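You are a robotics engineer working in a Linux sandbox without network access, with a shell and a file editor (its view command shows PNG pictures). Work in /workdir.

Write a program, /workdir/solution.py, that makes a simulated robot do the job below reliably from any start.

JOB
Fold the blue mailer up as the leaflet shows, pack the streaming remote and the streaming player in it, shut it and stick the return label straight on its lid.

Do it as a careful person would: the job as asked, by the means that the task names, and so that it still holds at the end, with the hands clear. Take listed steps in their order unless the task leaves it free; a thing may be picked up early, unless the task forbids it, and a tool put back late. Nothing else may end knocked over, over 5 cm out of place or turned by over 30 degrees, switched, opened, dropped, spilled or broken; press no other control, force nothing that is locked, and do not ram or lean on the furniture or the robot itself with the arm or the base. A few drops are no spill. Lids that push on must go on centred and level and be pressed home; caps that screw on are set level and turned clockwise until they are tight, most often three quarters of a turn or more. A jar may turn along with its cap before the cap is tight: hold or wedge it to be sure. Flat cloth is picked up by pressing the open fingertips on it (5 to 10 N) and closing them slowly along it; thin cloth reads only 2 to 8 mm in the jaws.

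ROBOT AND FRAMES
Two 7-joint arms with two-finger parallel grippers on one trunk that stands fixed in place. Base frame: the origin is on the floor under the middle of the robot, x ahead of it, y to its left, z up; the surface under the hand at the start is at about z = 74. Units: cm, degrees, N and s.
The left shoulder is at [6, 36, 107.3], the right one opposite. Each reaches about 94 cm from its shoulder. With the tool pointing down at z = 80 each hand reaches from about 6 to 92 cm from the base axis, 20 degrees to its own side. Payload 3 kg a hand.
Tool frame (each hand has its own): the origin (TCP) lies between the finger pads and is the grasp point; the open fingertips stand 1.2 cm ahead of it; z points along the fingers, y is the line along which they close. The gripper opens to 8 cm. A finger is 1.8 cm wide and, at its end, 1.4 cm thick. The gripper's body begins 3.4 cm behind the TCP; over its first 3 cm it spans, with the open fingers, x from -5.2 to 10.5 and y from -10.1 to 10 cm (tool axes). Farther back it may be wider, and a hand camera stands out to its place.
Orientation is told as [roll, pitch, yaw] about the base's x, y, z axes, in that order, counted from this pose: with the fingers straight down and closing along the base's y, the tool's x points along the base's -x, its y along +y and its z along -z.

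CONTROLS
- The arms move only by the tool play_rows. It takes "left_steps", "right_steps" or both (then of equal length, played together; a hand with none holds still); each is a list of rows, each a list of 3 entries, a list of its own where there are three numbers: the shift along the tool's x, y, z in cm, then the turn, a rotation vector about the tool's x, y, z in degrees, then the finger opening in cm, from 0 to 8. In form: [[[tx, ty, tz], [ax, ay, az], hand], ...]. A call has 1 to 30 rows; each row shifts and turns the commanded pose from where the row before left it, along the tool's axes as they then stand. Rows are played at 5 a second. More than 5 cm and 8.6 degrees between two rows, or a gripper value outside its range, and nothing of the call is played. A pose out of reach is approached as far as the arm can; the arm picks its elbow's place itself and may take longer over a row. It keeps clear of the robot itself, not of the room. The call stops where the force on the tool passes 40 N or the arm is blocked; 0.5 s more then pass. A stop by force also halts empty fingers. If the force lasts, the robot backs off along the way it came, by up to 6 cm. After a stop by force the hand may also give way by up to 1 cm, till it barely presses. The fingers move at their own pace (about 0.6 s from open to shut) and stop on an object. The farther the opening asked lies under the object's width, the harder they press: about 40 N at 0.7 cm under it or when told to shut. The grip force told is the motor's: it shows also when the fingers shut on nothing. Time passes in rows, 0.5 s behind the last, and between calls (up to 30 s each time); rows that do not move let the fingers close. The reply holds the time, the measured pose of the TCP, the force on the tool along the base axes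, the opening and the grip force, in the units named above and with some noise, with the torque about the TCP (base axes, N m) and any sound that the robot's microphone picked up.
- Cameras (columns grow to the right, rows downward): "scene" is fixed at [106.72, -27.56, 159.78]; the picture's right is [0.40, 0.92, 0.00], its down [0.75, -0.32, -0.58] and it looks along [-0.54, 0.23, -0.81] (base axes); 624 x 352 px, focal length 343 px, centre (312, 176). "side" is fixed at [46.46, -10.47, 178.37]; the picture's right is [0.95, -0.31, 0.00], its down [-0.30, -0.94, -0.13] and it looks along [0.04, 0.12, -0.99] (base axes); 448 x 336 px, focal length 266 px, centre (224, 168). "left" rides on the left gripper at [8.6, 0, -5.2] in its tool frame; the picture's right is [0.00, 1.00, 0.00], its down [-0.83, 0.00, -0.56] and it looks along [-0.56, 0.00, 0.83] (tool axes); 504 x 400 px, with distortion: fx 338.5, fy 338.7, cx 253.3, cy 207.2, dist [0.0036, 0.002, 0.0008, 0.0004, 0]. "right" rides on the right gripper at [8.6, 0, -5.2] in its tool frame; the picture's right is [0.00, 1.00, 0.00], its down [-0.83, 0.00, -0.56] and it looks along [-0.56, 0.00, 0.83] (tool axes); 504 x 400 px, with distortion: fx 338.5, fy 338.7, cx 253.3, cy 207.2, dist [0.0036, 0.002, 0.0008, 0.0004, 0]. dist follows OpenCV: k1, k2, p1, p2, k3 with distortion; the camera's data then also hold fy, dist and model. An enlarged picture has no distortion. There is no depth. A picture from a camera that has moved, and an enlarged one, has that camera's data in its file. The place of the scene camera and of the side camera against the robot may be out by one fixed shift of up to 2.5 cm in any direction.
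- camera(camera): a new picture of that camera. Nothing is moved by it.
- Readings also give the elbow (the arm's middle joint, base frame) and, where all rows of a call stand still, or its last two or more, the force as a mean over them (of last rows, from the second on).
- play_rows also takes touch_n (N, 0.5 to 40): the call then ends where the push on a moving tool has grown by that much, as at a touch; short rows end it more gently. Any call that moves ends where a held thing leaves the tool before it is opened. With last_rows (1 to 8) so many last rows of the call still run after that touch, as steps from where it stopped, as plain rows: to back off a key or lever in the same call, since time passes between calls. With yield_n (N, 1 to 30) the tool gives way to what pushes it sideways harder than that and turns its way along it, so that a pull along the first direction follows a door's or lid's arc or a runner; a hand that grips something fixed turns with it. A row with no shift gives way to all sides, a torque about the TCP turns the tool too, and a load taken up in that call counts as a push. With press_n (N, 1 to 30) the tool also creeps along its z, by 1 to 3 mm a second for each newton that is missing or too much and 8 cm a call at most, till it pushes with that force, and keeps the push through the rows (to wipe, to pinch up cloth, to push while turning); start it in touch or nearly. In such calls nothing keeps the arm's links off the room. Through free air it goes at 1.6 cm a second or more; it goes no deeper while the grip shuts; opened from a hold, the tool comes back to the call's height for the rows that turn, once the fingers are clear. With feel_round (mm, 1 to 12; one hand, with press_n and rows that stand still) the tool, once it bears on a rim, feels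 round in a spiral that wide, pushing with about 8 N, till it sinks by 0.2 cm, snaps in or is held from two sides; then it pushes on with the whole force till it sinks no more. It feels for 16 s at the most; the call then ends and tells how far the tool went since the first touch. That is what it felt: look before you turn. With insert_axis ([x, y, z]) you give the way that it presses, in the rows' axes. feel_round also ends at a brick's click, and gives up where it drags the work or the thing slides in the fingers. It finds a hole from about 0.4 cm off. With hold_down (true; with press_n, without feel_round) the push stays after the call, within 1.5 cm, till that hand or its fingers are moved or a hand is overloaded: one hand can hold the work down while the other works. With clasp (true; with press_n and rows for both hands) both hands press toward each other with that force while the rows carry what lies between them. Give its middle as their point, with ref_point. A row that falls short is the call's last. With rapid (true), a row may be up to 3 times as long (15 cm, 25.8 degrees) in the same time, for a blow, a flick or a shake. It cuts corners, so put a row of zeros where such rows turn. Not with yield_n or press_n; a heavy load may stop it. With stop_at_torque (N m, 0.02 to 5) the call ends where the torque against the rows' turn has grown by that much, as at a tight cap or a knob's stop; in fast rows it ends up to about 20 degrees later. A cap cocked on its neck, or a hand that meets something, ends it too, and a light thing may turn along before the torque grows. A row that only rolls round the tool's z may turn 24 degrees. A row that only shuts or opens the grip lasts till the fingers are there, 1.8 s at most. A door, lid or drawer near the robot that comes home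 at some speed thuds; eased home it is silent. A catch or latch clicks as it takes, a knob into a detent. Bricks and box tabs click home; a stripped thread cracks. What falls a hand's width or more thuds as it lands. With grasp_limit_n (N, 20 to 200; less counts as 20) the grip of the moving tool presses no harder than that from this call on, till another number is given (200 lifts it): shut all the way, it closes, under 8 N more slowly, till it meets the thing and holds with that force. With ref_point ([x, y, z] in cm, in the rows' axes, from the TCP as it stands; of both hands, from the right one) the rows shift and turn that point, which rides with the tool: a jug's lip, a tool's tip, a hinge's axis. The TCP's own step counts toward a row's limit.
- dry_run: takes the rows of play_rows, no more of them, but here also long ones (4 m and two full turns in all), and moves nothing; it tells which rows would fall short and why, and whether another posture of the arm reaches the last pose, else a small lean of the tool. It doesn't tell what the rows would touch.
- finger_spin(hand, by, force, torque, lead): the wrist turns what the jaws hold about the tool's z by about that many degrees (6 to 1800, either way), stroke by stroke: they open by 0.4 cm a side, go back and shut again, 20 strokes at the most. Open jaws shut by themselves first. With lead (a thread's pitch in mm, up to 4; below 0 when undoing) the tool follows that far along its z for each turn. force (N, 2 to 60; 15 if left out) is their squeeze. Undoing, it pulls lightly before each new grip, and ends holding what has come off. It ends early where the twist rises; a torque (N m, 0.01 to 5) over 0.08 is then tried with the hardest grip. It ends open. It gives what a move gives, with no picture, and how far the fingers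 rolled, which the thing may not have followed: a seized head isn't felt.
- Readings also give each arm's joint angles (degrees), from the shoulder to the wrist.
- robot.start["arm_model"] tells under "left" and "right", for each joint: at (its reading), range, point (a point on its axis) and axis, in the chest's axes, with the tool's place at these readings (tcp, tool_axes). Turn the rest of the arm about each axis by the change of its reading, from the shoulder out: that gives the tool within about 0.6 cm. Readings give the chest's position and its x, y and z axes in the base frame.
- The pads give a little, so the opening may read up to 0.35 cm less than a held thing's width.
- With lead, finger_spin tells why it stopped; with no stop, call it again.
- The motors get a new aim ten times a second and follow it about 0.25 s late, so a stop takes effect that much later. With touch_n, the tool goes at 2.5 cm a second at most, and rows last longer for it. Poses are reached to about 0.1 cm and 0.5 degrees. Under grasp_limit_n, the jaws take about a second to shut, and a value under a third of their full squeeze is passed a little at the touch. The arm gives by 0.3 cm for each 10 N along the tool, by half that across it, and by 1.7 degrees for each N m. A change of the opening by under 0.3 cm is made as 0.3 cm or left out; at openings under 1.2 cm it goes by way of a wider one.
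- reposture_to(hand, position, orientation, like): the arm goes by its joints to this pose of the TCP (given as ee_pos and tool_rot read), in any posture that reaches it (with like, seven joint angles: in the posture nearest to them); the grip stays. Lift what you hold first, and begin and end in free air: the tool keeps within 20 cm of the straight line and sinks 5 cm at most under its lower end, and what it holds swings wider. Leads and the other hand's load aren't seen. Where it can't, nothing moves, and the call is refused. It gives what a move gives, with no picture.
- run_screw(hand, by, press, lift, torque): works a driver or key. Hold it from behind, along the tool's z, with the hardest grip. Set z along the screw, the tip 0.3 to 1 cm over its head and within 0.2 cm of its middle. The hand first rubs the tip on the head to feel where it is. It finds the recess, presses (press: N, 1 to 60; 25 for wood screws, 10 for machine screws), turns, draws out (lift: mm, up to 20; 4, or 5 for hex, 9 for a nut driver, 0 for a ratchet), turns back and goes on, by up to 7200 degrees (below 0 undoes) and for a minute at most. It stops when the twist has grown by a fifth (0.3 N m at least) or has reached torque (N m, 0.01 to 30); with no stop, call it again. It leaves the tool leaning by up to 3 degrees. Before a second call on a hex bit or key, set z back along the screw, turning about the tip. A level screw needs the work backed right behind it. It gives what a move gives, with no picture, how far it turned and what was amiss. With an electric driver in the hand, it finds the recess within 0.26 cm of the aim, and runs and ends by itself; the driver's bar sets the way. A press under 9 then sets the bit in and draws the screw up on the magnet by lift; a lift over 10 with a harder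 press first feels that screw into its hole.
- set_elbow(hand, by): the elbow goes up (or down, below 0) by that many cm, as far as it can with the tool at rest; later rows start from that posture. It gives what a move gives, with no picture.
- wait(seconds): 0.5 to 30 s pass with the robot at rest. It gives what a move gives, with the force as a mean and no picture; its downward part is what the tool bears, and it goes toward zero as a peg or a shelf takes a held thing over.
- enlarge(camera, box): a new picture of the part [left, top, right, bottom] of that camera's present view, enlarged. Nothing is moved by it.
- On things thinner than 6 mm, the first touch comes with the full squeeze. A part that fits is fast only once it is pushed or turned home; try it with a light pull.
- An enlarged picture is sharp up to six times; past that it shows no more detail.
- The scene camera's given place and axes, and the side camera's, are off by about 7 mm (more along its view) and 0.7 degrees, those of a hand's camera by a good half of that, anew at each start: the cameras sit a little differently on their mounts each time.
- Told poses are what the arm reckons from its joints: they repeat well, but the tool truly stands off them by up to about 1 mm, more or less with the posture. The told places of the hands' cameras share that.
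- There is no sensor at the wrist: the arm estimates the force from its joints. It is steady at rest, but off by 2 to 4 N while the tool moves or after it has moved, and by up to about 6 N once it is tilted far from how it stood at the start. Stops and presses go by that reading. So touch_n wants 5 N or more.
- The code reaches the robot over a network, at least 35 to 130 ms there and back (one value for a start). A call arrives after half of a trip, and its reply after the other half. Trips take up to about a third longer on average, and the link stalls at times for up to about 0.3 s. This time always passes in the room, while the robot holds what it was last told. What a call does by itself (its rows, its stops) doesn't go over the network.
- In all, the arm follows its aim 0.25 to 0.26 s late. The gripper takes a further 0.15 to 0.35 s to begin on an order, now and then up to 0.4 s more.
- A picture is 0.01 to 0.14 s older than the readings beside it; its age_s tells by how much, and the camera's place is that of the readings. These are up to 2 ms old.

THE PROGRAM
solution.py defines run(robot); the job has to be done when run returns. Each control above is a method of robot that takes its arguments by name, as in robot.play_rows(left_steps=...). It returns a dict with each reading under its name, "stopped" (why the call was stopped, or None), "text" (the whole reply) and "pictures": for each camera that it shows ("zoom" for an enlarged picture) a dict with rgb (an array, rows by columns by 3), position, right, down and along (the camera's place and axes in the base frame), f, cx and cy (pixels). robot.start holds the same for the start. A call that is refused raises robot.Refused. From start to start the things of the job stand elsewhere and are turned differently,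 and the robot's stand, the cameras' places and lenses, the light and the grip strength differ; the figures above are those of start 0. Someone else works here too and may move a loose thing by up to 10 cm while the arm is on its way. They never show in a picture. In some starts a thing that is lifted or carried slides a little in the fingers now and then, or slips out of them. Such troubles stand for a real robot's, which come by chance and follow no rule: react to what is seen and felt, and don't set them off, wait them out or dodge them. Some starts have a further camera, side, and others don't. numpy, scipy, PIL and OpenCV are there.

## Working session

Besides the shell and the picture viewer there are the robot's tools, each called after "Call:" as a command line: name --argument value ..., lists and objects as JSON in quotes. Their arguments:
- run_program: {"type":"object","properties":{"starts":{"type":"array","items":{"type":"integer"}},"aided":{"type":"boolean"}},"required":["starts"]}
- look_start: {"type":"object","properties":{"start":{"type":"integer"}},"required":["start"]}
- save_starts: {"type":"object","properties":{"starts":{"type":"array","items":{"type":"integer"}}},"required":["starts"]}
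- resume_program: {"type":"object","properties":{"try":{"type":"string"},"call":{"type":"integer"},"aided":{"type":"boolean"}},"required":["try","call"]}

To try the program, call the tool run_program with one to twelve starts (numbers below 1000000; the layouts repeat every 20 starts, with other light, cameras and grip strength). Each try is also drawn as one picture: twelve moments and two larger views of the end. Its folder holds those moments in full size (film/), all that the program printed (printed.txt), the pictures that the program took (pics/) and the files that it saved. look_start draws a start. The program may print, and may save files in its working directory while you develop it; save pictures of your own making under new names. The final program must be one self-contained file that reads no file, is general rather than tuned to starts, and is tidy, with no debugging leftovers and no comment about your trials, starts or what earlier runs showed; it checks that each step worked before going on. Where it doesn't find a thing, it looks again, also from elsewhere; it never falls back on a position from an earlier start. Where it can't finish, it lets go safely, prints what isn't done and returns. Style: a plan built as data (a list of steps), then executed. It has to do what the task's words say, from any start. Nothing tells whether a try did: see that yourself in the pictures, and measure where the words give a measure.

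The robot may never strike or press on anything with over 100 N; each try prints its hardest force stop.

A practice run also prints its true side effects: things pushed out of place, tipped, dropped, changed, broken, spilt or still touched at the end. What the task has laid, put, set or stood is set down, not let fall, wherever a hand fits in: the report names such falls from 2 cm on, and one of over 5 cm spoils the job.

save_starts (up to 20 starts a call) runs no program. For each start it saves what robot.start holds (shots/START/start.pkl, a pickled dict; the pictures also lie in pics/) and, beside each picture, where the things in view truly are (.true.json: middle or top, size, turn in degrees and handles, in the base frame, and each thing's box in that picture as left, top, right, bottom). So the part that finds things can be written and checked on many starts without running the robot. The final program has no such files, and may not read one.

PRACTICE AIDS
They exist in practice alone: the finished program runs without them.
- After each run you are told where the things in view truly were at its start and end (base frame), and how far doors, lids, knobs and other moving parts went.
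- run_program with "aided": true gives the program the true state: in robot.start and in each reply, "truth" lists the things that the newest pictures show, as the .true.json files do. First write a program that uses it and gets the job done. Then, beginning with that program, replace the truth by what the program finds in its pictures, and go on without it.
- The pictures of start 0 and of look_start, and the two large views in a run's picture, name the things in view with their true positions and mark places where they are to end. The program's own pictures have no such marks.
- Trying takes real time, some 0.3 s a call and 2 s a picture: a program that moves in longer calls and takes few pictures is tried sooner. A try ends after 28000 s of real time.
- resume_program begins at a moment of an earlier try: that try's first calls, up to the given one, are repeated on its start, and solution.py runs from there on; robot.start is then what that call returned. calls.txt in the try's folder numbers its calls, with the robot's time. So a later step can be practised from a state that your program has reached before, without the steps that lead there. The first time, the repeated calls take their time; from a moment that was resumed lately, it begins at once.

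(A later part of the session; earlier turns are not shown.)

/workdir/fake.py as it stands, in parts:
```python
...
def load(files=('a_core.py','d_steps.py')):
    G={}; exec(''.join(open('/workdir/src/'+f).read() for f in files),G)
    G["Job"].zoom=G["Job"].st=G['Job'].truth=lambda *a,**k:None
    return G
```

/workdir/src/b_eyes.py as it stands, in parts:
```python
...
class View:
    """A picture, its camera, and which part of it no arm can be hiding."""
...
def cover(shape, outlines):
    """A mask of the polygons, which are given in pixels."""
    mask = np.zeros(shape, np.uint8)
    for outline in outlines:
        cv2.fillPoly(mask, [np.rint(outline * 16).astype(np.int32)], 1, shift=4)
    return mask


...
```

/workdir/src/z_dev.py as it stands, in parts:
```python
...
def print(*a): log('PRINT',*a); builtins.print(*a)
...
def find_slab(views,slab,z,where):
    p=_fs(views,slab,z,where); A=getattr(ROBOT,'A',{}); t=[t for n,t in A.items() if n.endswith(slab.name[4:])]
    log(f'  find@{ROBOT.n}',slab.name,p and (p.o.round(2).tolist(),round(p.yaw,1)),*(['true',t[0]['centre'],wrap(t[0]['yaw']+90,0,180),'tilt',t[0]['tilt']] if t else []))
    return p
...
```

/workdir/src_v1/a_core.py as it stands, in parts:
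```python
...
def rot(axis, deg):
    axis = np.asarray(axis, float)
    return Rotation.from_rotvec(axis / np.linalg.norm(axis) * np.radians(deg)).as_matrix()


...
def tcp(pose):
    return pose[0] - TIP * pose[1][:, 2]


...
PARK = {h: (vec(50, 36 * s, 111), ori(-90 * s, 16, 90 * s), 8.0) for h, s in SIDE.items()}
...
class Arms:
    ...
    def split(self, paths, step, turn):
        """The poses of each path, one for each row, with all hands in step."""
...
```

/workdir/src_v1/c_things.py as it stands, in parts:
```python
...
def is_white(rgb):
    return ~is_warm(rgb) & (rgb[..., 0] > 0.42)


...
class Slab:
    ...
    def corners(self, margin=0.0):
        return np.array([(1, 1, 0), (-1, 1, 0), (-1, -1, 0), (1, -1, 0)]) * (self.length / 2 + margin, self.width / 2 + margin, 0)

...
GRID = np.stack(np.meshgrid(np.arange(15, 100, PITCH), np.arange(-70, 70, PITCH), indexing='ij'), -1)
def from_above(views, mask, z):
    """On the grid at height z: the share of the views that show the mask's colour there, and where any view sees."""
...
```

```bash
cd /workdir && python3 - <<'E'
import glob, json, os, numpy as np
for s in (2209,2503,2705):
    print('==',s)
    fs=sorted(glob.glob(f'runs/110_start{s}/pics/*_left.json'),key=lambda f:int(os.path.basename(f).split('_')[0]))
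    for f in fs:
        J=json.load(open(f)); p=J['position']
        if int(os.path.basename(f).split('_')[0])>380 and p[1]>30 and p[2]<96: print(os.path.basename(f),np.round(p,1))
E
for s in 2209 2503 2705; do echo == $s; awk '{printf "%s:%s ", $1, substr($4,1,1)} END{print ""}' runs/110_start$s/calls.txt | tr ' ' '\n' | sed -n 420,540p | tr '\n' ' '; echo; done
```

```text
== 2209
486_left.json [42.5 61.6 95.4]
508_left.json [55.1 53.3 95.2]
537_left.json [53.4 42.6 95.4]
== 2503
482_left.json [47.8 61.7 95.5]
504_left.json [63.2 51.6 95.4]
533_left.json [82.8 33.3 95.4]
556_left.json [61.3 49.9 95.4]
== 2705
488_left.json [47.5 61.5 95.4]
517_left.json [48.6 40.5 95.4]
539_left.json [62.6 52.1 95.3]
== 2209
420:p 421:p 422:p 423:r 424:p 425:p 426:p 427:r 428:p 429:c 430:c 431:p 432:c 433:p 434:p 435:p 436:p 437:p 438:p 439:p 440:p 441:p 442:p 443:p 444:p 445:p 446:c 447:p 448:r 449:p 450:c 451:c 452:p 453:c 454:p 455:p 456:p 457:p 458:p 459:p 460:p 461:p 462:p 463:r 464:p 465:p 466:c 467:r 468:p 469:p 470:c 471:r 472:p 473:c 474:c 475:p 476:c 477:p 478:p 479:c 480:p 481:c 482:p 483:p 484:p 485:p 486:p 487:p 488:p 489:p 490:p 491:p 492:p 493:p 494:p 495:c 496:p 497:r 498:p 499:c 500:c 501:p 502:p 503:p 504:p 505:p 506:p 507:p 508:p 509:p 510:p 511:r 512:p 513:p 514:p 515:r 516:p 517:c 518:c 519:p 520:p 521:p 522:p 523:p 524:p 525:p 526:p 527:p 528:p 529:r 530:p 531:p 532:p 533:p 534:p 535:r 536:p 537:c 538:c 539:p 540:p 
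== 2503
420:r 421:p 422:p 423:p 424:r 425:p 426:c 427:c 428:p 429:c 430:p 431:p 432:p 433:p 434:p 435:p 436:p 437:p 438:p 439:p 440:p 441:p 442:p 443:c 444:p 445:r 446:p 447:c 448:c 449:p 450:c 451:p 452:p 453:p 454:p 455:p 456:p 457:p 458:p 459:p 460:r 461:p 462:p 463:c 464:r 465:p 466:p 467:c 468:r 469:p 470:c 471:c 472:p 473:c 474:p 475:p 476:c 477:p 478:c 479:p 480:p 481:p 482:p 483:p 484:p 485:p 486:p 487:p 488:p 489:p 490:p 491:p 492:p 493:p 494:p 495:p 496:p 497:p 498:c 499:p 500:c 501:p 502:p 503:p 504:p 505:p 506:p 507:p 508:p 509:p 510:p 511:p 512:p 513:p 514:c 515:p 516:r 517:p 518:c 519:c 520:p 521:p 522:p 523:p 524:p 525:p 526:p 527:p 528:p 529:p 530:r 531:p 532:p 533:p 534:r 535:p 536:c 537:c 538:p 539:p 540:p 
== 2705
420:p 421:p 422:p 423:p 424:p 425:r 426:p 427:p 428:p 429:r 430:p 431:c 432:c 433:p 434:c 435:p 436:p 437:p 438:p 439:p 440:p 441:p 442:p 443:p 444:r 445:p 446:p 447:c 448:r 449:p 450:p 451:c 452:r 453:p 454:c 455:c 456:p 457:c 458:p 459:p 460:c 461:p 462:c 463:p 464:p 465:p 466:p 467:p 468:p 469:p 470:p 471:p 472:p 473:p 474:p 475:p 476:c 477:p 478:r 479:p 480:c 481:c 482:p 483:c 484:p 485:p 486:p 487:p 488:p 489:p 490:p 491:p 492:p 493:p 494:p 495:p 496:p 497:c 498:p 499:r 500:p 501:c 502:c 503:p 504:p 505:p 506:p 507:p 508:p 509:p 510:p 511:p 512:p 513:r 514:p 515:p 516:p 517:r 518:p 519:c 520:c 521:p 522:p 523:p 524:p 525:p 526:p 527:p 528:p 529:p 530:p 531:r 532:p 533:p 534:p 535:p 536:p 537:r 538:p 539:c 540:c 
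```

```bash
cd /workdir && python3 - <<'E'
import glob, json, os, numpy as np, cv2
def tile(f):
    im=cv2.resize(cv2.imread(f),(302,240)); J=json.load(open(f[:-4]+'.json'))
    cv2.putText(im,f.split('/')[1][9:]+' '+os.path.basename(f)[:-4]+str(np.round(J['position']).astype(int).tolist()),(2,12),0,.42,(0,0,255),1); return im
fs=sorted(glob.glob('runs/110_start2503/pics/*_left.png'),key=lambda f:int(os.path.basename(f).split('_')[0]))
fs=[f for f in fs if 500<=int(os.path.basename(f).split('_')[0])<=575]
print([os.path.basename(f) for f in fs])
T=[tile(f) for f in fs][:12]
while len(T)<12: T.append(np.zeros_like(T[0]))
T+=[tile(f'runs/110_start{s}/pics/{n}_left.png') for s,n in ((2209,508),(2209,537),(2705,488),(2705,517))]
cv2.imwrite('v/a.png',np.vstack([np.hstack(T[i:i+4]) for i in range(0,16,4)]))
E
```

```text
['501_left.png', '504_left.png', '518_left.png', '525_left.png', '528_left.png', '531_left.png', '533_left.png', '554_left.png', '556_left.png', '570_left.png', '574_left.png']
```

View /workdir/v/a.png

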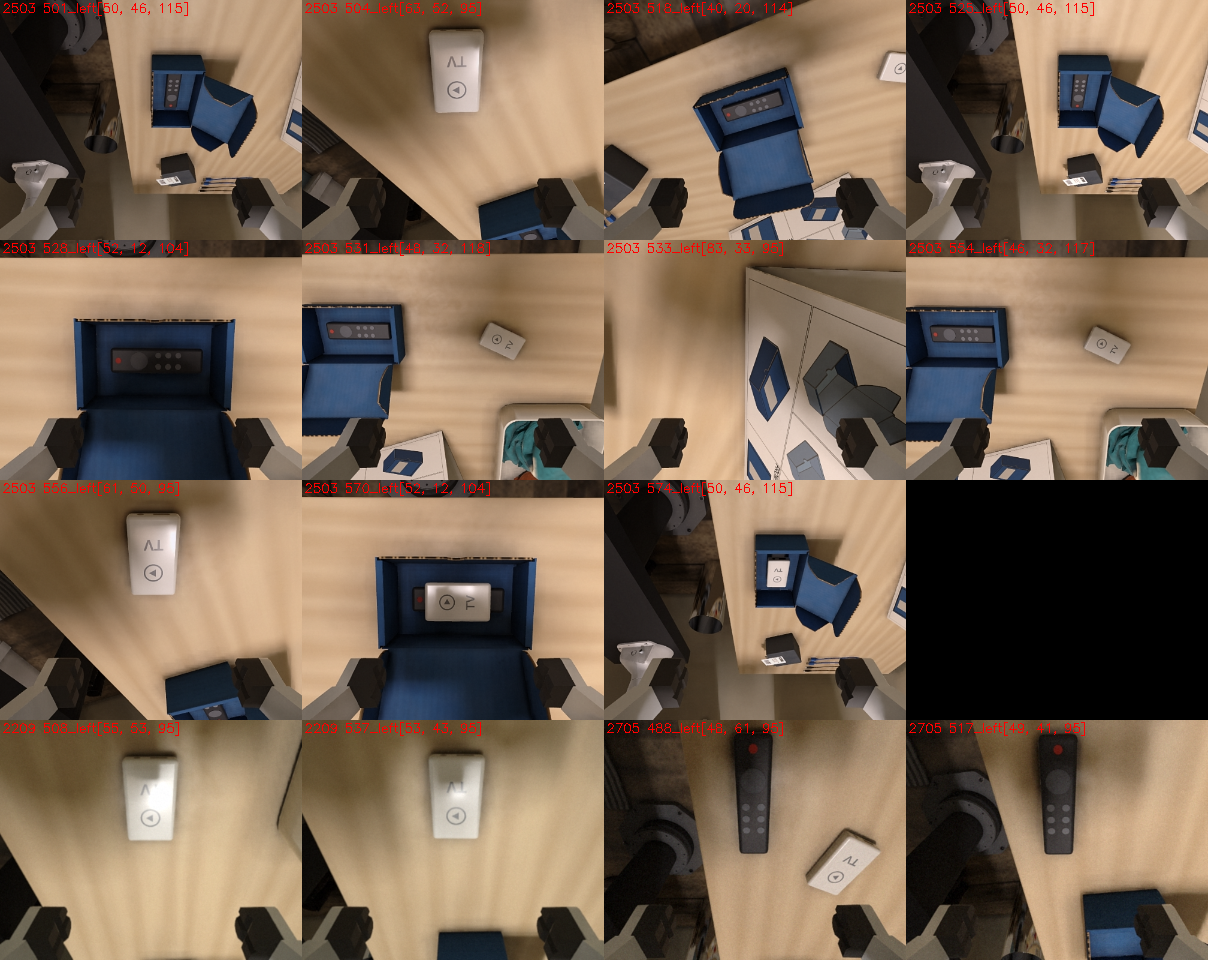

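```bash
cd /workdir && cmp solution.py final_v3.py && sed -n 60,148p src/c_things.py && grep -n "def spot" -A48 src/d_steps.py
```

```text
def is_white(rgb):
    return ~is_warm(rgb) & (rgb[..., 0] > 0.42)


def is_black(rgb):
    r, g, b = np.moveaxis(rgb, -1, 0)
    return ((r < 0.25) | (r < 0.55) & (b > 1.15 * r)) & ~is_blue(rgb)


# How a thing shows: which pixels may belong to it, and a signal that drops at its outline.
BLUE = is_blue, lambda rgb: rgb[..., 2] - 1.4 * rgb[..., 0]
WHITE = is_white, lambda rgb: 2 * (rgb[..., 2] - rgb[..., 0])
BLACK = is_black, lambda rgb: -rgb[..., 0]
PAPER = lambda rgb: is_white(rgb) & (rgb[..., 0] > 0.68), lambda rgb: rgb[..., 2]


class Slab:
    """A flat, square-cornered thing; its x runs along its length."""

    def __init__(self, name, length, width, height, colour):
        self.name, self.length, self.width, self.height, self.colour = name, length, width, height, colour

    def corners(self, margin=0.0):
        return np.array([(1, 1, 0), (-1, 1, 0), (-1, -1, 0), (1, -1, 0)]) * (self.length / 2 + margin, self.width / 2 + margin, 0)

    def faces(self, state, eye):
        foot = Frame((state['x'], state['y'], state['z']), state['yaw']).point(self.corners())
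        top = foot + self.height * Z
        return [top] + [np.array([foot[k - 1], foot[k], top[k], top[k - 1]]) for k in range(4) if self.height]


REMOTE = Slab('the remote', 13.2, 3.6, 1.6, BLACK)
PLAYER = Slab('the player', 8.8, 5.2, 1.7, WHITE)
LABEL = Slab('the label', 8.5, 6.0, 0.0, PAPER)
FEEDER = Slab('the feeder', 15.4, 12.0, 7.5, BLACK)      # with the label's free end; its middle lies 2.9 cm beyond the label's

PITCH = 0.25
GRID = np.stack(np.meshgrid(np.arange(15, 100, PITCH), np.arange(-70, 70, PITCH), indexing='ij'), -1)


def from_above(views, mask, z):
    """On the grid at height z: the share of the views that show the mask's colour there, and where any view sees."""
    points, hits, looks = np.dstack([GRID, np.full(GRID.shape[:2], z)]), 0.0, 0.0
    for view in views:
        pixels = view.project(points)
        seen = view.sample(view.free, pixels) * (view.local(points)[..., 2] > 1)
        hits, looks = hits + seen * view.sample(mask(view.rgb).astype(np.float32), pixels), looks + seen
    return (hits / np.maximum(looks, 1)).astype(np.float32), looks > 0


def find_blank(views):
    """The rough state of the flat blank, or None."""
    share, _ = from_above(views, is_blue, TABLE + 0.3)
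    n, patch, stats, _ = cv2.connectedComponentsWithStats((share > 0.4).astype(np.uint8))
    if n < 2 or stats[1:, 4].max() * PITCH ** 2 < 500:
        return None
    x, y = GRID[patch == 1 + stats[1:, 4].argmax()].mean(0)
    fit = Fit(mailer_faces, views, *BLUE)
    trials = [{**FLAT, 'x': x - 5.6 * cs(a)[0], 'y': y - 5.6 * cs(a)[1], 'yaw': float(a)} for a in range(-180, 180, 6)]
    return fit.search(max(trials, key=fit.scorer(trials[0])), {'x': 4, 'y': 4, 'yaw': 10})


def find_slab(views, slab, z, where):
    """The place of a thing that rests at the height z, with its middle on the part `where` of the grid; or None."""
    share, seen = from_above(views, slab.colour[0], z + 0.7 * slab.height)
    share = np.where(seen, cv2.morphologyEx(share, cv2.MORPH_CLOSE, np.ones((5, 5), np.uint8)), 0.5).astype(np.float32)
    best, half = (0.55, None), int((slab.length / 2 + 3) / PITCH)
    for yaw in range(-90, 90, 6):
        inner, gap, outer = (cover((2 * half + 1,) * 2, [(slab.corners(m) @ rot(Z, yaw).T)[:, 1::-1] / PITCH + half]) for m in (-0.2, 0.6, 1.8))
        match = cv2.filter2D(share, -1, inner / inner.sum() - (outer - gap) / (outer - gap).sum()) * where
        if match.max() > best[0]:
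            x, y = GRID.reshape(-1, 2)[match.argmax()]
            best = match.max(), {'x': x, 'y': y, 'z': z, 'yaw': float(yaw)}
    if best[1] is None:
        return None
    state = Fit(slab.faces, views, *slab.colour).refine(best[1], {'x': 1, 'y': 1, 'yaw': 8}, reaches=(0.5, 0.4, 0.3, 0.3))
    return Frame((state['x'], state['y'], z), state['yaw'])


def find_edge(views, middle, inward):
    """Where the table's top ends, within 15 cm of `middle`; `inward` is the way from the floor onto the top, along x or y."""
    red, seen = from_above(views, lambda rgb: np.minimum(rgb[..., 0], 0.8), TABLE)
    axis = int(inward[1] != 0)
    lines = [GRID[:, 0, 0], GRID[0, :, 1]]
    near = np.ix_(np.abs(lines[0] - middle[0]) < (15, 11)[axis], np.abs(lines[1] - middle[1]) < (30, 15)[axis])
    red, seen, line = np.moveaxis(red[near], axis, 0), np.moveaxis(seen[near], axis, 0), lines[axis][near[axis].ravel()]
    rise = (inward[axis] * (red[2:] - red[:-2]) * (seen[2:] & seen[:-2])).mean(1)
    k = rise[1:-1].argmax() + 1
    return float(np.average(line[k:k + 3], weights=np.maximum(rise[k - 1:k + 2], 1e-6)))
131:    def spot(self, view, slab, near, within):
132-        """The place of a thing that rests at the height of `near`, over the table and `within` so many cm of it; or None."""
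133-        over_table = (GRID[..., 0] > self.edge + 1) & (GRID[..., 1] < self.end - 1)
134-        return find_slab([view], slab, near[2], over_table & (np.linalg.norm(GRID - near[:2], axis=-1) < within))
135-
136-    def seek(self, h, slab, near, within):
137-        """Look for a thing around `near`, if need be from several places. Returns its place, or None."""
138-        for off in ((0, 0, 0), (-9, 6 * SIDE[h], 0), (2, -9 * SIDE[h], 0)):
139-            self.place[slab] = self.spot(self.view_from(h, near + off), slab, near, within)
140-            if self.place[slab]:
141-                break
142-        return self.place[slab]
143-
144-    def find(self, h, slab, near, within):
145-        if not self.seek(h, slab, near, within):
146-            raise Trouble(slab.name + ' is not to be seen')
147-        return self.place[slab]
148-
149-    def survey(self):
150-        """Find the blank, learn from it how the cameras sit on their mounts, and find the table's edge and the feeder."""
151-        self.park()
152-        views = [self.view(h) for h in HANDS]
153-        state = find_blank(views)
154-        middle = Frame((state['x'], state['y'], TABLE), state['yaw']).point((6, 0, 0)) if state else vec(55, 0, TABLE)
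155-        for h, s in SIDE.items():
156-            target = vec(min(middle[0], 56), s * max(s * middle[1], -8), TABLE)
157-            views += [self.view_from(h, target), self.view_from(h, target, ori(-45 * s, 20, -45 * s), 44)]
158-            self.park(h)
159-        state = find_blank(views)
160-        if state is None:
161-            raise Trouble('the mailer is not to be seen')
162-        fit = Fit(mailer_faces, views, *BLUE)
163-        state = fit.refine(state, {'x': 5, 'y': 5, 'yaw': 10}, HANDS, (3, 2, 1.5, 1, 0.6, 0.4, 0.3, 0.3))
164-        if fit.misfit(state) > 25:
165-            raise Trouble('the pictures of the mailer do not agree')
166-        self.state = state
167-        self.edge = find_edge(views[2:], middle - 24 * X, X)
168-        corner = vec(self.edge + 14, 59, TABLE)
169-        self.end = find_edge([self.view_from('left', corner - 10 * Y)], corner, -Y)
170-        self.feeder = self.find('right', LABEL, vec(self.edge + 20, -39, TABLE + FEEDER.height), 20)
171-
172-    def lane(self, right, left):
173-        """The range of y in which the mailer leaves that much room to the feeder and to the left."""
174-        low = max(self.feeder.sub((2.9, 0, 0), 0).point(FEEDER.corners())[:, 1].max() + right, -8)
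175-        return low, max(LEFT_LIMIT - left, low + 1)
176-
177-
178-class Holds(Bench):
179-    """Ways to hold the mailer and to move it."""
```

```bash
cd /workdir && sed -n 470,502p runs/110_start2503/calls.txt | tr '\n' ';'; echo; sed -n 1,62p src/b_eyes.py; sed -n 48,60p src/c_things.py; grep -n "def view\b" -A32 src/d_steps.py
```

```text
470 1080.7 s camera;471 1080.8 s camera;472 1086.3 s play_rows;473 1086.4 s camera;474 1087.8 s play_rows;475 1090.2 s play_rows;476 1090.3 s camera;477 1094.3 s play_rows;478 1094.4 s camera;479 1095.9 s play_rows;480 1098.3 s play_rows;481 1099.3 s play_rows;482 1100.3 s play_rows;483 1101.3 s play_rows;484 1102.3 s play_rows;485 1103.4 s play_rows;486 1105.4 s play_rows;487 1106.5 s play_rows;488 1107.8 s play_rows;489 1108.6 s play_rows;490 1109.6 s play_rows;491 1110.6 s play_rows;492 1112.6 s play_rows;493 1113.8 s play_rows;494 1114.8 s play_rows;495 1116.4 s play_rows;496 1118.2 s play_rows;497 1121.6 s play_rows;498 1121.7 s camera;499 1126.5 s play_rows;500 1126.6 s camera;501 1128.8 s play_rows;502 1131.2 s play_rows;


# ---------------------------------------------------------------- seeing

LENS, LENS_AXIS = vec(8.6, 0, -6.4), vec(-0.56, 0, 0.83)       # a hand's camera, from between its fingertips
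HAND_BALLS = [(0, y, -7.5, 4.3) for y in (-7.5, -4, 0, 4, 7.5)] + [(8.8, 0, -7.5, 3), (5, 0, -9.5, 2.2), (0, 0, -13, 7.5), (0, 0, -20, 7.5)]


def arm_balls(reply, h, fingers_only):
    """Balls (x, y, z, radius) that cover an arm."""
    tip, R, opening = reading(reply, h)
    balls = [(0, s * (opening / 2 + y), z, r) for s in (1, -1) for y, z, r in ((0.7, -0.8, 1.5), (1, -2.2, 1.7), (1.2, -3.8, 2))]
    balls = [(*(tip + R @ b[:3]), b[3]) for b in balls + ([] if fingers_only else HAND_BALLS)]
    if not fingers_only:
        elbow, wrist = np.array(reply[h + '_elbow']), tip - 22 * R[:, 2]
        joints = (wrist, elbow, vec(6, 36 * SIDE[h], 107), vec(6, 36 * SIDE[h], TABLE))
        balls += [(*p, 11.5) for a, b in zip(joints, joints[1:]) for p in np.linspace(a, b, 8)]
    return np.array(balls)


class View:
    """A picture, its camera, and which part of it no arm can be hiding."""

    def __init__(self, name, picture, reply, mount):
        self.name, self.mount = name, mount
        self.place = np.array(picture['position'])
        self.axes = np.array([picture[k] for k in ('right', 'down', 'along')])
        self.f, self.centre = vec(picture['f'], picture.get('fy', picture['f'])), vec(picture['cx'], picture['cy']) - 0.5
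        K = np.array([[self.f[0], 0, self.centre[0]], [0, self.f[1], self.centre[1]], [0, 0, 1]])
        rgb = cv2.undistort(np.ascontiguousarray(picture['rgb']), K, np.array(picture.get('dist', [0] * 5), float))
        rgb = cv2.GaussianBlur(rgb.astype(np.float32), (0, 0), 0.8)
        r, g, b = np.moveaxis(rgb, -1, 0)
        warm = np.clip(r - b, 0, None) * (r > g) * (g > b) * (b > 0.45 * r)
        self.rgb = rgb / np.median(rgb[warm >= 0.7 * np.percentile(warm, 95)], axis=0)       # the table's wood becomes (1, 1, 1)
        self.free = np.zeros(rgb.shape[:2], np.uint8)
        self.free[3:-3, 3:-3] = 1
        for h in HANDS:
            balls = arm_balls(reply, h, h == name)
            for (x, y), depth, r in zip(self.project(balls[:, :3]), self.local(balls[:, :3])[:, 2], balls[:, 3]):
                if depth > r:
                    slant = np.hypot(1, np.linalg.norm((vec(x, y) - self.centre) / self.f))
                    cv2.circle(self.free, (int(x), int(y)), int(self.f[0] * r * min(slant, 1.5) / depth), 0, -1)

    def camera(self):
        """The camera's place and axes, corrected for how it sits on its mount."""
        error = self.mount[self.name]
        return self.place + error[:3] @ self.axes, cv2.Rodrigues(np.radians(error[3:]))[0] @ self.axes

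    def local(self, points):
        place, axes = self.camera()
        return (points - place) @ axes.T

    def project(self, points):
        p = self.local(points)
        return self.centre + self.f * p[..., :2] / np.maximum(p[..., 2:], 1.0)

    def sample(self, image, pixels):
        pixels = pixels.astype(np.float32)
        return cv2.remap(image, pixels[..., 0], pixels[..., 1], cv2.INTER_LINEAR)

    def scale(self, point):
        """Pixels to a centimetre at that point."""
    return [CARD[name] @ R.T + t + 0.15 * np.sign((eye - t) @ R[:, 2]) * R[:, 2] for name, (R, t) in panel_frames(state).items()]


def height(state):
    return max(face[:, 2].max() for face in mailer_faces(state, Z))


def is_blue(rgb):
    r, g, b = np.moveaxis(rgb, -1, 0)
    return cv2.dilate(((b > 2.3 * r + 0.05) & (b > 1.55 * g)).astype(np.uint8), np.ones((3, 3), np.uint8)) > 0


def is_white(rgb):
83:    def view(self, h):
84-        return View(h, self.arms.call('camera', camera=h)['pictures'][h], self.arms.reply, self.mount)
85-
86-    def view_from(self, h, target, R=ori(0, 15, 0), distance=46):
87-        self.arms.travel(h, at(target, R, 8.0, LENS + distance * LENS_AXIS), TABLE + 28)
88-        return self.view(h)
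89-
90-    def park(self, *hands):
91-        for h in hands or HANDS:
92-            self.arms.park(h, self.clear + 2)
93-
94-    def front_views(self):
95-        views = []
96-        for h, s in SIDE.items():
97-            views.append(self.view_from(h, self.box.point((4, 0, 0)), ori(-20 * s, 6, 0), 46))
98-            self.park(h)
99-        return views
100-
101-    def look(self, changed=(), more_views=()):
102-        """Find the mailer again with the parked hands' cameras; `changed` gives the angles expected of creases just worked."""
103-        fit = Fit(mailer_faces, [*more_views, *(self.view(h) for h in HANDS if self.arms.parked(h))], *BLUE)
104-        rocks = len(fit.views) > 1 and self.shape['back'] < 30 < self.shape['front']      # the lid outweighs the floor
105-        unworked = {name: 0.0 for name in PANELS if self.state[name] == 0 and name not in changed}
106-        fixed = {**unworked, **self.locked, **({} if rocks else {'tilt': 0.0})}
107-        changed = {name: angle for name, angle in {'tilt': self.state['back'], **dict(changed)}.items() if name not in fixed}
108-        score, found, before = fit.scorer(self.state), [], {**self.state, **fixed}
109-        guesses = sorted(({**before, **self.shape, **changed, **fixed}, {**before, **changed}), key=score, reverse=True)
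110-        searches = [(guesses[0], 1.5, 8), (guesses[0], 6, 25), (guesses[1], 14, 25), (before, 14, 25)]
111-        if self.shape['back'] > 30 and not self.locked:                                   # it may have tipped over onto its lid
112-            searches += [({**before, 'tilt': before['back'] - 5}, room, 25) for room in (6, 14)]
113-        for guess, room, bend in searches:
114-            free = [name for name in FLAT if guess[name] != fixed.get(name)]
115-            spread = {'x': room, 'y': room, 'yaw': 2.5 * room, **{name: 40 if name in changed else bend for name in free}}
```

```bash
cd /workdir && sed -n 100,234p src/a_core.py
```

```text
class Arms:
    """Both arms. A pose is (point between the fingertips, tool axes, opening) in the base frame."""

    def __init__(self, robot):
        self.robot, self.reply, self.clicks = robot, robot.start, 0
        self.pose = {h: self.measured(h) for h in HANDS}

    def measured(self, h):
        return reading(self.reply, h)

    def width(self, h):
        return self.reply[h + '_gripper_width']

    def force(self, h):
        return np.array(self.reply[h + '_contact_force'])

    def call(self, control, **arguments):
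        """Use a control, and count the clicks that were heard meanwhile."""
        reply = getattr(self.robot, control)(**arguments)
        self.clicks += reply['text'].partition('heard:')[2].split('\n')[0].count('click')
        return reply

    def resync(self, h):
        self.pose[h] = self.measured(h)[:2] + (self.pose[h][2],)

    def split(self, paths, step, turn):
        """The poses of each path, one for each row, with all hands in step."""
        paths = {h: [p] if isinstance(p, tuple) else list(p) for h, p in paths.items()}
        poses = {h: [self.pose[h]] for h in paths}
        for k in range(max(map(len, paths.values()))):
            legs = {h: (poses[h][-1], path[min(k, len(path) - 1)]) for h, path in paths.items()}
            spins = {h: Rotation.from_matrix(a[1].T @ b[1]).as_rotvec() for h, (a, b) in legs.items()}
            n = int(np.ceil(max(max(np.linalg.norm(tcp(b) - tcp(a)) / step, np.degrees(np.linalg.norm(spins[h])) / turn, 1)
                                for h, (a, b) in legs.items())))
            for h, ((p, R, g), (q, _, opening)) in legs.items():
                poses[h] += [(p + (q - p) * f, R @ Rotation.from_rotvec(spins[h] * f).as_matrix(), g + (opening - g) * f)
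                             for f in np.arange(1, n + 1) / n]
        return {h: path[1:] for h, path in poses.items()}

    def play(self, paths, step=3.0, turn=8.0, rest=0, again=0, **options):
        """Take each hand through its poses, going on `again` times after a stop. Returns why it stopped for good, or None."""
        poses = {h: path + path[-1:] * rest for h, path in self.split(paths, step, turn).items()}
        while all(poses.values()):
            rows = {h + '_steps': [row(a, b) for a, b in zip([self.pose[h]] + path, path[:30])] for h, path in poses.items()}
            self.reply = self.call('play_rows', **rows, **options)
            short = re.search(r'out of reach.*short by ([\d.]+) cm.*', self.reply['text'])
            stopped = self.reply['stopped'] or short and short[0]
            found = re.search(r'row (\d+)', stopped or '')
            done = int(found[1]) - 1 if found else 30
            for h, path in poses.items():
                self.pose[h], poses[h] = path[:done + bool(found)][-1], path[done:]
            if stopped:
                for h in poses:
                    self.resync(h)
                again -= 0.1 if 'held thing' in stopped or short and float(short[1]) < 1 else 1
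                if not found or again <= -1:
                    return stopped
                if short:
                    poses = {h: path[1:] for h, path in poses.items()}
                if all(poses.values()):
                    poses = {h: lead + poses[h][1:] for h, lead in self.split({h: p[0] for h, p in poses.items()}, 0.3, 2.0).items()}
        return None

    def both(self, paths, again=2, **options):
        """A move that has to run to its end."""
        stopped = self.play(paths, again=again, **options)
        if stopped:
            raise Trouble(stopped)

    def move(self, h, path, **options):
        self.both({h: path}, **options)

    def settle(self, h, path, **options):
        """A move that ends in free air, where the measured place is taken as the commanded one."""
        self.move(h, path, rest=2, again=0, **options)
        self.pose[h] = (self.measured(h)[0],) + self.pose[h][1:]

    def grip(self, h, opening, **options):
        self.move(h, self.pose[h][:2] + (opening,), rest=2, **options)

    def rise(self, h, height):
        p, R, g = self.pose[h]
        if p[2] < height - 0.5:
            self.play({h: (vec(p[0], p[1], height), R, g)}, step=4.0, again=2)

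    def reposture(self, h, goal, like):
        """Go by the joints to the goal or, if the arm finds no way there, to a place a little above it. Returns whether it went."""
        angles = Rotation.from_matrix(goal[1] @ DOWN).as_euler('xyz', degrees=True).tolist()
        for off in ((0, 0, 0), (0, 0, 5), (-3, 0, 2), (0, 3, 7), (0, -3, 7)):
            try:
                self.reply = self.call('reposture_to', hand=h, position=(tcp(goal) + off).tolist(), orientation=angles, like=list(like))
            except self.robot.Refused:
                continue
            self.resync(h)
            return True
        return False

    def swing(self, h, goal, like):
        """Go by the joints into the posture nearest to `like`, if need be by way of the parking place."""
        if not (self.reposture(h, goal, like) or self.reposture(h, PARK[h], PARK_JOINTS) and self.reposture(h, goal, like)):
            raise Trouble(f'the {h} arm finds no way')
        self.settle(h, goal)

    def parked(self, h):
        return np.linalg.norm(self.pose[h][0] - PARK[h][0]) < 1

    def park(self, h, height):
        """Up to `height`, then by the joints to the side, which also leaves the wrist unflipped."""
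        if not self.parked(h):
            self.rise(h, height)
            self.swing(h, PARK[h], PARK_JOINTS)

    @staticmethod
    def heading(h, R):
        """The tool's yaw, counted within the range that this wrist turns through."""
        x, y, z, w = Rotation.from_matrix(R @ DOWN).as_quat()
        return wrap(np.degrees(2 * np.arctan2(z, w)), -105.0 * SIDE[h])

    def travel(self, h, goal, height):
        """Up to `height`, across while turning the way the wrist allows, and down to the goal."""
        self.rise(h, height)
        if abs(self.reply[h + '_joint angles'][4]) > 100:
            height = max(height, TABLE + 26)
            self.park(h, height)
        top, R, g = self.pose[h]
        q, S, opening = goal
        over = vec(q[0], q[1], max(q[2], height))
        a, b = self.heading(h, R), self.heading(h, S)
        lean = [Rotation.from_matrix(T @ ori(yaw).T).as_rotvec() for T, yaw in ((R, a), (S, b))]
        n = int(abs(b - a) // 45) + 1
        path = []
        for f in np.arange(1, n + 1) / n:
            tilt = Rotation.from_rotvec(lean[0] + (lean[1] - lean[0]) * f).as_matrix()
            path.append((top + (over - top) * f, tilt @ ori(a + (b - a) * f), opening))
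        self.settle(h, path + [goal], step=4.0)
```

```bash
cd /workdir && sed -n 60,99p src/a_core.py | grep -n -A8 -E "def reading|^PARK" ; grep -n -A4 "def is_warm" src/*.py; cat > s4.py <<'E'
import glob, json, os, sys, numpy as np, cv2, importlib
from scipy.spatial.transform import Rotation
S=importlib.import_module(sys.argv[1] if len(sys.argv)>1 else 'solution')
def load(f):
    J=json.load(open(f[:-4]+'.json')); J['rgb']=cv2.imread(f)[...,::-1]
    r,d,a=(np.array(J[k]) for k in ('right','down','along'))
    R=np.array([-0.83*d-0.56*a,r,-0.56*d+0.83*a]).T; R=Rotation.from_matrix(R).as_matrix()
    p=np.array(J['position'])-R@[8.6,0,-5.2]
    reply={'left_ee_pos':p.tolist(),'left_tool_rot':Rotation.from_matrix(R@S.DOWN).as_euler('xyz',degrees=True).tolist(),'left_gripper_width':8.0,'left_elbow':[6,36,140],
           'right_ee_pos':S.tcp(S.PARK['right']).tolist(),'right_tool_rot':Rotation.from_matrix(S.PARK['right'][1]@S.DOWN).as_euler('xyz',degrees=True).tolist(),'right_gripper_width':8.0,'right_elbow':[6,-36,140]}
    return S.View('left',J,reply,{'left':np.zeros(6)})
def searches():
    "wide search views of the left hand: looking at (edge + 22, 32) from 46 cm, leaning 15 degrees"
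    for f in sorted(glob.glob('runs/1[01][026]_start*/pics/*_left.json')):
        J=json.load(open(f)); p,a=np.array(J['position']),np.array(J['along'])
        t=p+a*(74-p[2])/a[2]
        if abs(t[1]-32)<0.6 and abs(np.linalg.norm(t-p)-46)<1.5: yield f[:-5]+'.png',t
if __name__=='__main__':
    for f,t in searches():
        v=load(f); where=(S.GRID[...,0]>t[0]-21)&(S.GRID[...,1]<60)&(np.linalg.norm(S.GRID-t[:2],axis=-1)<32)
        out=[S.find_slab([v],s,74.0,where) for s in (S.PLAYER,S.REMOTE)]
        print(f[5:].replace('/pics',''),round(t[0]-22,1),[None if o is None else (round(o.o[0]-t[0]+22),round(o.o[1])) for o in out],flush=True)
E
timeout 500 python3 s4.py | sed 's/np.float64//g' | tail -90
```

```text
30:def reading(reply, h):
31-    """The pose of a hand as the robot tells it."""
32-    R = Rotation.from_euler('xyz', reply[h + '_tool_rot'], degrees=True).as_matrix() @ DOWN
33-    return np.array(reply[h + '_ee_pos']) + TIP * R[:, 2], R, float(np.clip(reply[h + '_gripper_width'], 0, 8))
34-
35-
36-# Out of the way, with the hand's camera looking at the work from the side.
37:PARK = {h: (vec(50, 36 * s, 111), ori(-90 * s, 16, 90 * s), 8.0) for h, s in SIDE.items()}
38:PARK_JOINTS = (0, -20, -6, 133, 15, 69, -101)
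39-
40-
src/b_eyes.py:74:def is_warm(rgb):
src/b_eyes.py-75-    """The colours of table and floor, which can only lie behind a thing. Shade is warmer than the light."""
src/b_eyes.py-76-    return rgb[..., 2] < np.interp(rgb[..., 0], (0.45, 0.8), (0.9, 1.2)) * rgb[..., 0]
src/b_eyes.py-77-
src/b_eyes.py-78-
102_start1002/037_left.png 35.4 [(29, 21), (12, 20)]
102_start1002/062_left.png 35.4 [(28, 20), (7, 43)]
102_start103/037_left.png 40.3 [(28, 30), (14, 38)]
102_start103/062_left.png 40.1 [(28, 30), (7, 53)]
102_start204/040_left.png 40.2 [(26, 21), (16, 28)]
102_start204/065_left.png 40.6 [(26, 21), (6, 48)]
102_start305/039_left.png 40.7 [(27, 28), (15, 29)]
102_start305/065_left.png 40.5 [(28, 28), (7, 53)]
102_start406/037_left.png 45.5 [(30, 21), (12, 18)]
102_start406/062_left.png 45.6 [(30, 21), (7, 43)]
102_start510/037_left.png 25.7 [(27, 27), (12, 30)]
102_start510/062_left.png 25.6 [(27, 27), (12, 52)]
102_start611/037_left.png 30.9 [(29, 18), (14, 21)]
102_start611/062_left.png 30.7 [(30, 18), (7, 48)]
102_start713/037_left.png 35.8 [(27, 31), (11, 39)]
102_start713/062_left.png 35.7 [(27, 31), (7, 53)]
102_start814/037_left.png 40.6 [(29, 33), (13, 34)]
102_start814/062_left.png 40.6 [(29, 33), (7, 52)]
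102_start919/037_left.png 45.6 [(30, 23), (12, 29)]
102_start919/062_left.png 45.4 [(30, 23), (7, 53)]
106_start1100/037_left.png 40.8 [(23, 33), (13, 37)]
106_start1100/062_left.png 40.6 [(24, 33), (7, 52)]
106_start1201/037_left.png 30.4 [(24, 37), (11, 33)]
106_start1201/063_left.png 30.7 [(24, 37), (6, 53)]
106_start1201/078_left.png 30.6 [(31, 35), (7, 53)]
106_start1307/037_left.png 40.9 [(26, 21), (12, 31)]
106_start1307/062_left.png 40.9 [(27, 21), (6, 52)]
106_start1408/037_left.png 40.5 [(23, 16), (13, 30)]
106_start1408/062_left.png 40.9 [(22, 17), (6, 50)]
106_start1509/037_left.png 35.5 [(31, 30), (18, 33)]
106_start1509/062_left.png 35.4 [(31, 30), (7, 53)]
106_start1612/038_left.png 35.7 [(29, 24), (11, 26)]
106_start1612/063_left.png 35.5 [(29, 24), (7, 48)]
106_start1715/038_left.png 35.3 [(30, 33), (17, 38)]
106_start1715/064_left.png 35.5 [(30, 33), (6, 52)]
106_start1715/551_left.png 35.3 [(17, 39), (19, 10)]
106_start1816/037_left.png 30.7 [(24, 21), (11, 26)]
106_start1816/062_left.png 30.5 [(24, 21), (7, 49)]
106_start1917/037_left.png 25.6 [(27, 30), (13, 26)]
106_start1917/062_left.png 25.9 [(27, 30), (12, 53)]
106_start2018/037_left.png 40.8 [(30, 27), (16, 31)]
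106_start2018/062_left.png 40.8 [(30, 27), (7, 53)]
106_start2110/037_left.png 25.7 [(26, 27), (12, 31)]
106_start2110/062_left.png 25.6 [(26, 27), (11, 53)]
110_start2209/038_left.png 35.5 [(31, 30), (17, 32)]
110_start2209/063_left.png 35.7 [(30, 30), (6, 53)]
110_start2209/535_left.png 35.4 [(18, 34), (43, 41)]
110_start2317/038_left.png 25.7 [(27, 30), (12, 25)]
110_start2317/064_left.png 25.6 [(27, 30), (12, 52)]
110_start2416/037_left.png 30.6 [(24, 21), (11, 26)]
110_start2416/062_left.png 30.5 [(24, 21), (7, 48)]
110_start2503/037_left.png 40.7 [(27, 30), (13, 38)]
110_start2503/062_left.png 40.5 [(27, 30), (7, 52)]
110_start2503/531_left.png 40.6 [(44, 25), (14, 12)]
110_start2503/554_left.png 39.7 [(17, 42), (15, 12)]
110_start2604/037_left.png 40.8 [(26, 21), (16, 29)]
110_start2604/062_left.png 41.1 [(26, 21), (7, 49)]
110_start2705/037_left.png 40.8 [(27, 28), (15, 28)]
110_start2705/063_left.png 40.7 [(27, 28), (7, 52)]
110_start2705/515_left.png 40.5 [(18, 44), (7, 32)]
110_start2806/037_left.png 45.9 [(30, 21), (12, 19)]
110_start2806/062_left.png 45.6 [(30, 21), (7, 43)]
110_start2911/037_left.png 30.6 [(30, 17), (14, 21)]
110_start2911/062_left.png 30.2 [(30, 17), (8, 48)]
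110_start3013/037_left.png 35.5 [(27, 31), (11, 39)]
110_start3013/062_left.png 35.8 [(26, 31), (6, 53)]
110_start3114/037_left.png 40.6 [(28, 33), (13, 34)]
110_start3114/062_left.png 40.5 [(28, 33), (7, 53)]
110_start3219/037_left.png 45.7 [(30, 23), (12, 29)]
110_start3219/062_left.png 45.8 [(30, 22), (7, 52)]
```

```bash
cd /workdir && cat > s5.py <<'E'
import sys; sys.argv=sys.argv[:1]
from s4 import *
def best(v,slab,where):
    share,seen=S.from_above([v],slab.colour[0],74+0.7*slab.height)
    share=np.where(seen,cv2.morphologyEx(share,cv2.MORPH_CLOSE,np.ones((5,5),np.uint8)),0.5).astype(np.float32)
    half=int((slab.length/2+3)/S.PITCH); M=np.full(share.shape,-9.,np.float32)
    for yaw in range(-90,90,6):
        inner,gap,outer=(S.cover((2*half+1,)*2,[(slab.corners(m)@S.rot(S.Z,yaw).T)[:,1::-1]/S.PITCH+half]) for m in (-0.2,0.6,1.8))
        M=np.maximum(M,cv2.filter2D(share,-1,inner/inner.sum()-(outer-gap)/(outer-gap).sum())*where)
    out=[]
    for _ in range(2):
        p=S.GRID.reshape(-1,2)[M.argmax()]; out.append((round(float(M.max()),2),p.round().astype(int).tolist())); M[np.linalg.norm(S.GRID-p,axis=-1)<9]=-9
    return out,share
T=[]
for f,t in searches():
    n=int(os.path.basename(f)[:3])
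    if n<50: continue
    v=load(f); where=(S.GRID[...,0]>t[0]-21)&(S.GRID[...,1]<60)&(np.linalg.norm(S.GRID-t[:2],axis=-1)<32)
    o,share=best(v,S.PLAYER,where); print(f[9:].replace('/pics',''),round(t[0]-22),o)
    if '2503' in f and n>500:
        im=cv2.imread(f); m=S.is_white(v.rgb); im2=im.copy(); im2[m]=(0,0,255); T.append(np.hstack([im,im2]))
cv2.imwrite('v/a.png',np.vstack(T))
E
timeout 550 python3 s5.py
```

```text
start1002/062_left.png 35 [(0.97, [64, 20]), (0.64, [87, 31])]
start103/062_left.png 40 [(1.0, [68, 30]), (0.68, [85, 26])]
start204/065_left.png 41 [(0.98, [66, 21]), (0.7, [93, 37])]
start305/065_left.png 40 [(0.81, [68, 28]), (0.58, [88, 19])]
start406/062_left.png 46 [(0.98, [76, 21]), (0.73, [100, 31])]
start510/062_left.png 26 [(0.99, [52, 26]), (0.35, [76, 46])]
start611/062_left.png 31 [(0.99, [60, 18]), (0.65, [83, 38])]
start713/062_left.png 36 [(0.99, [63, 31]), (0.75, [86, 22])]
start814/062_left.png 41 [(1.0, [70, 33]), (0.59, [44, 13])]
start919/062_left.png 45 [(0.98, [76, 23]), (0.55, [98, 41])]
start1100/062_left.png 41 [(1.0, [64, 33]), (0.45, [92, 45])]
start1201/063_left.png 31 [(0.99, [55, 36]), (0.54, [81, 16])]
start1201/078_left.png 31 [(1.0, [62, 36]), (0.54, [80, 16])]
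start1307/062_left.png 41 [(0.99, [68, 20]), (0.62, [92, 43])]
start1408/062_left.png 41 [(0.93, [64, 17]), (0.73, [92, 38])]
start1509/062_left.png 35 [(0.99, [67, 30]), (0.52, [46, 6])]
start1612/063_left.png 36 [(0.98, [65, 24]), (0.69, [88, 37])]
start1715/064_left.png 35 [(0.98, [66, 33]), (0.61, [51, 6])]
start1715/551_left.png 35 [(0.94, [52, 39]), (0.48, [86, 46])]
start1816/062_left.png 30 [(0.99, [55, 21]), (0.67, [83, 37])]
start1917/062_left.png 26 [(0.99, [53, 30]), (0.56, [78, 43])]
start2018/062_left.png 41 [(0.99, [71, 27]), (0.58, [69, 2])]
start2110/062_left.png 26 [(1.0, [52, 27]), (0.33, [76, 46])]
start2209/063_left.png 36 [(0.99, [66, 30]), (0.57, [88, 43])]
start2209/535_left.png 35 [(1.0, [53, 34]), (0.53, [87, 43])]
start2317/064_left.png 26 [(0.99, [53, 30]), (0.61, [78, 43])]
start2416/062_left.png 30 [(0.99, [55, 20]), (0.68, [83, 37])]
start2503/062_left.png 41 [(0.99, [68, 30]), (0.68, [84, 25])]
start2503/531_left.png 41 [(0.68, [84, 25]), (0.63, [57, 42])]
start2503/554_left.png 40 [(0.83, [57, 42]), (0.69, [85, 26])]
start2604/062_left.png 41 [(0.98, [67, 21]), (0.65, [94, 38])]
start2705/063_left.png 41 [(1.0, [68, 28]), (0.57, [89, 19])]
start2705/515_left.png 41 [(0.65, [60, 44]), (0.61, [89, 19])]
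start2806/062_left.png 46 [(0.98, [76, 21]), (0.78, [100, 31])]
start2911/062_left.png 30 [(0.96, [60, 17]), (0.58, [83, 37])]
start3013/062_left.png 36 [(0.99, [62, 31]), (0.74, [86, 22])]
start3114/062_left.png 41 [(1.0, [69, 34]), (0.57, [52, 6])]
start3219/062_left.png 46 [(0.99, [76, 22]), (0.67, [98, 41])]
```

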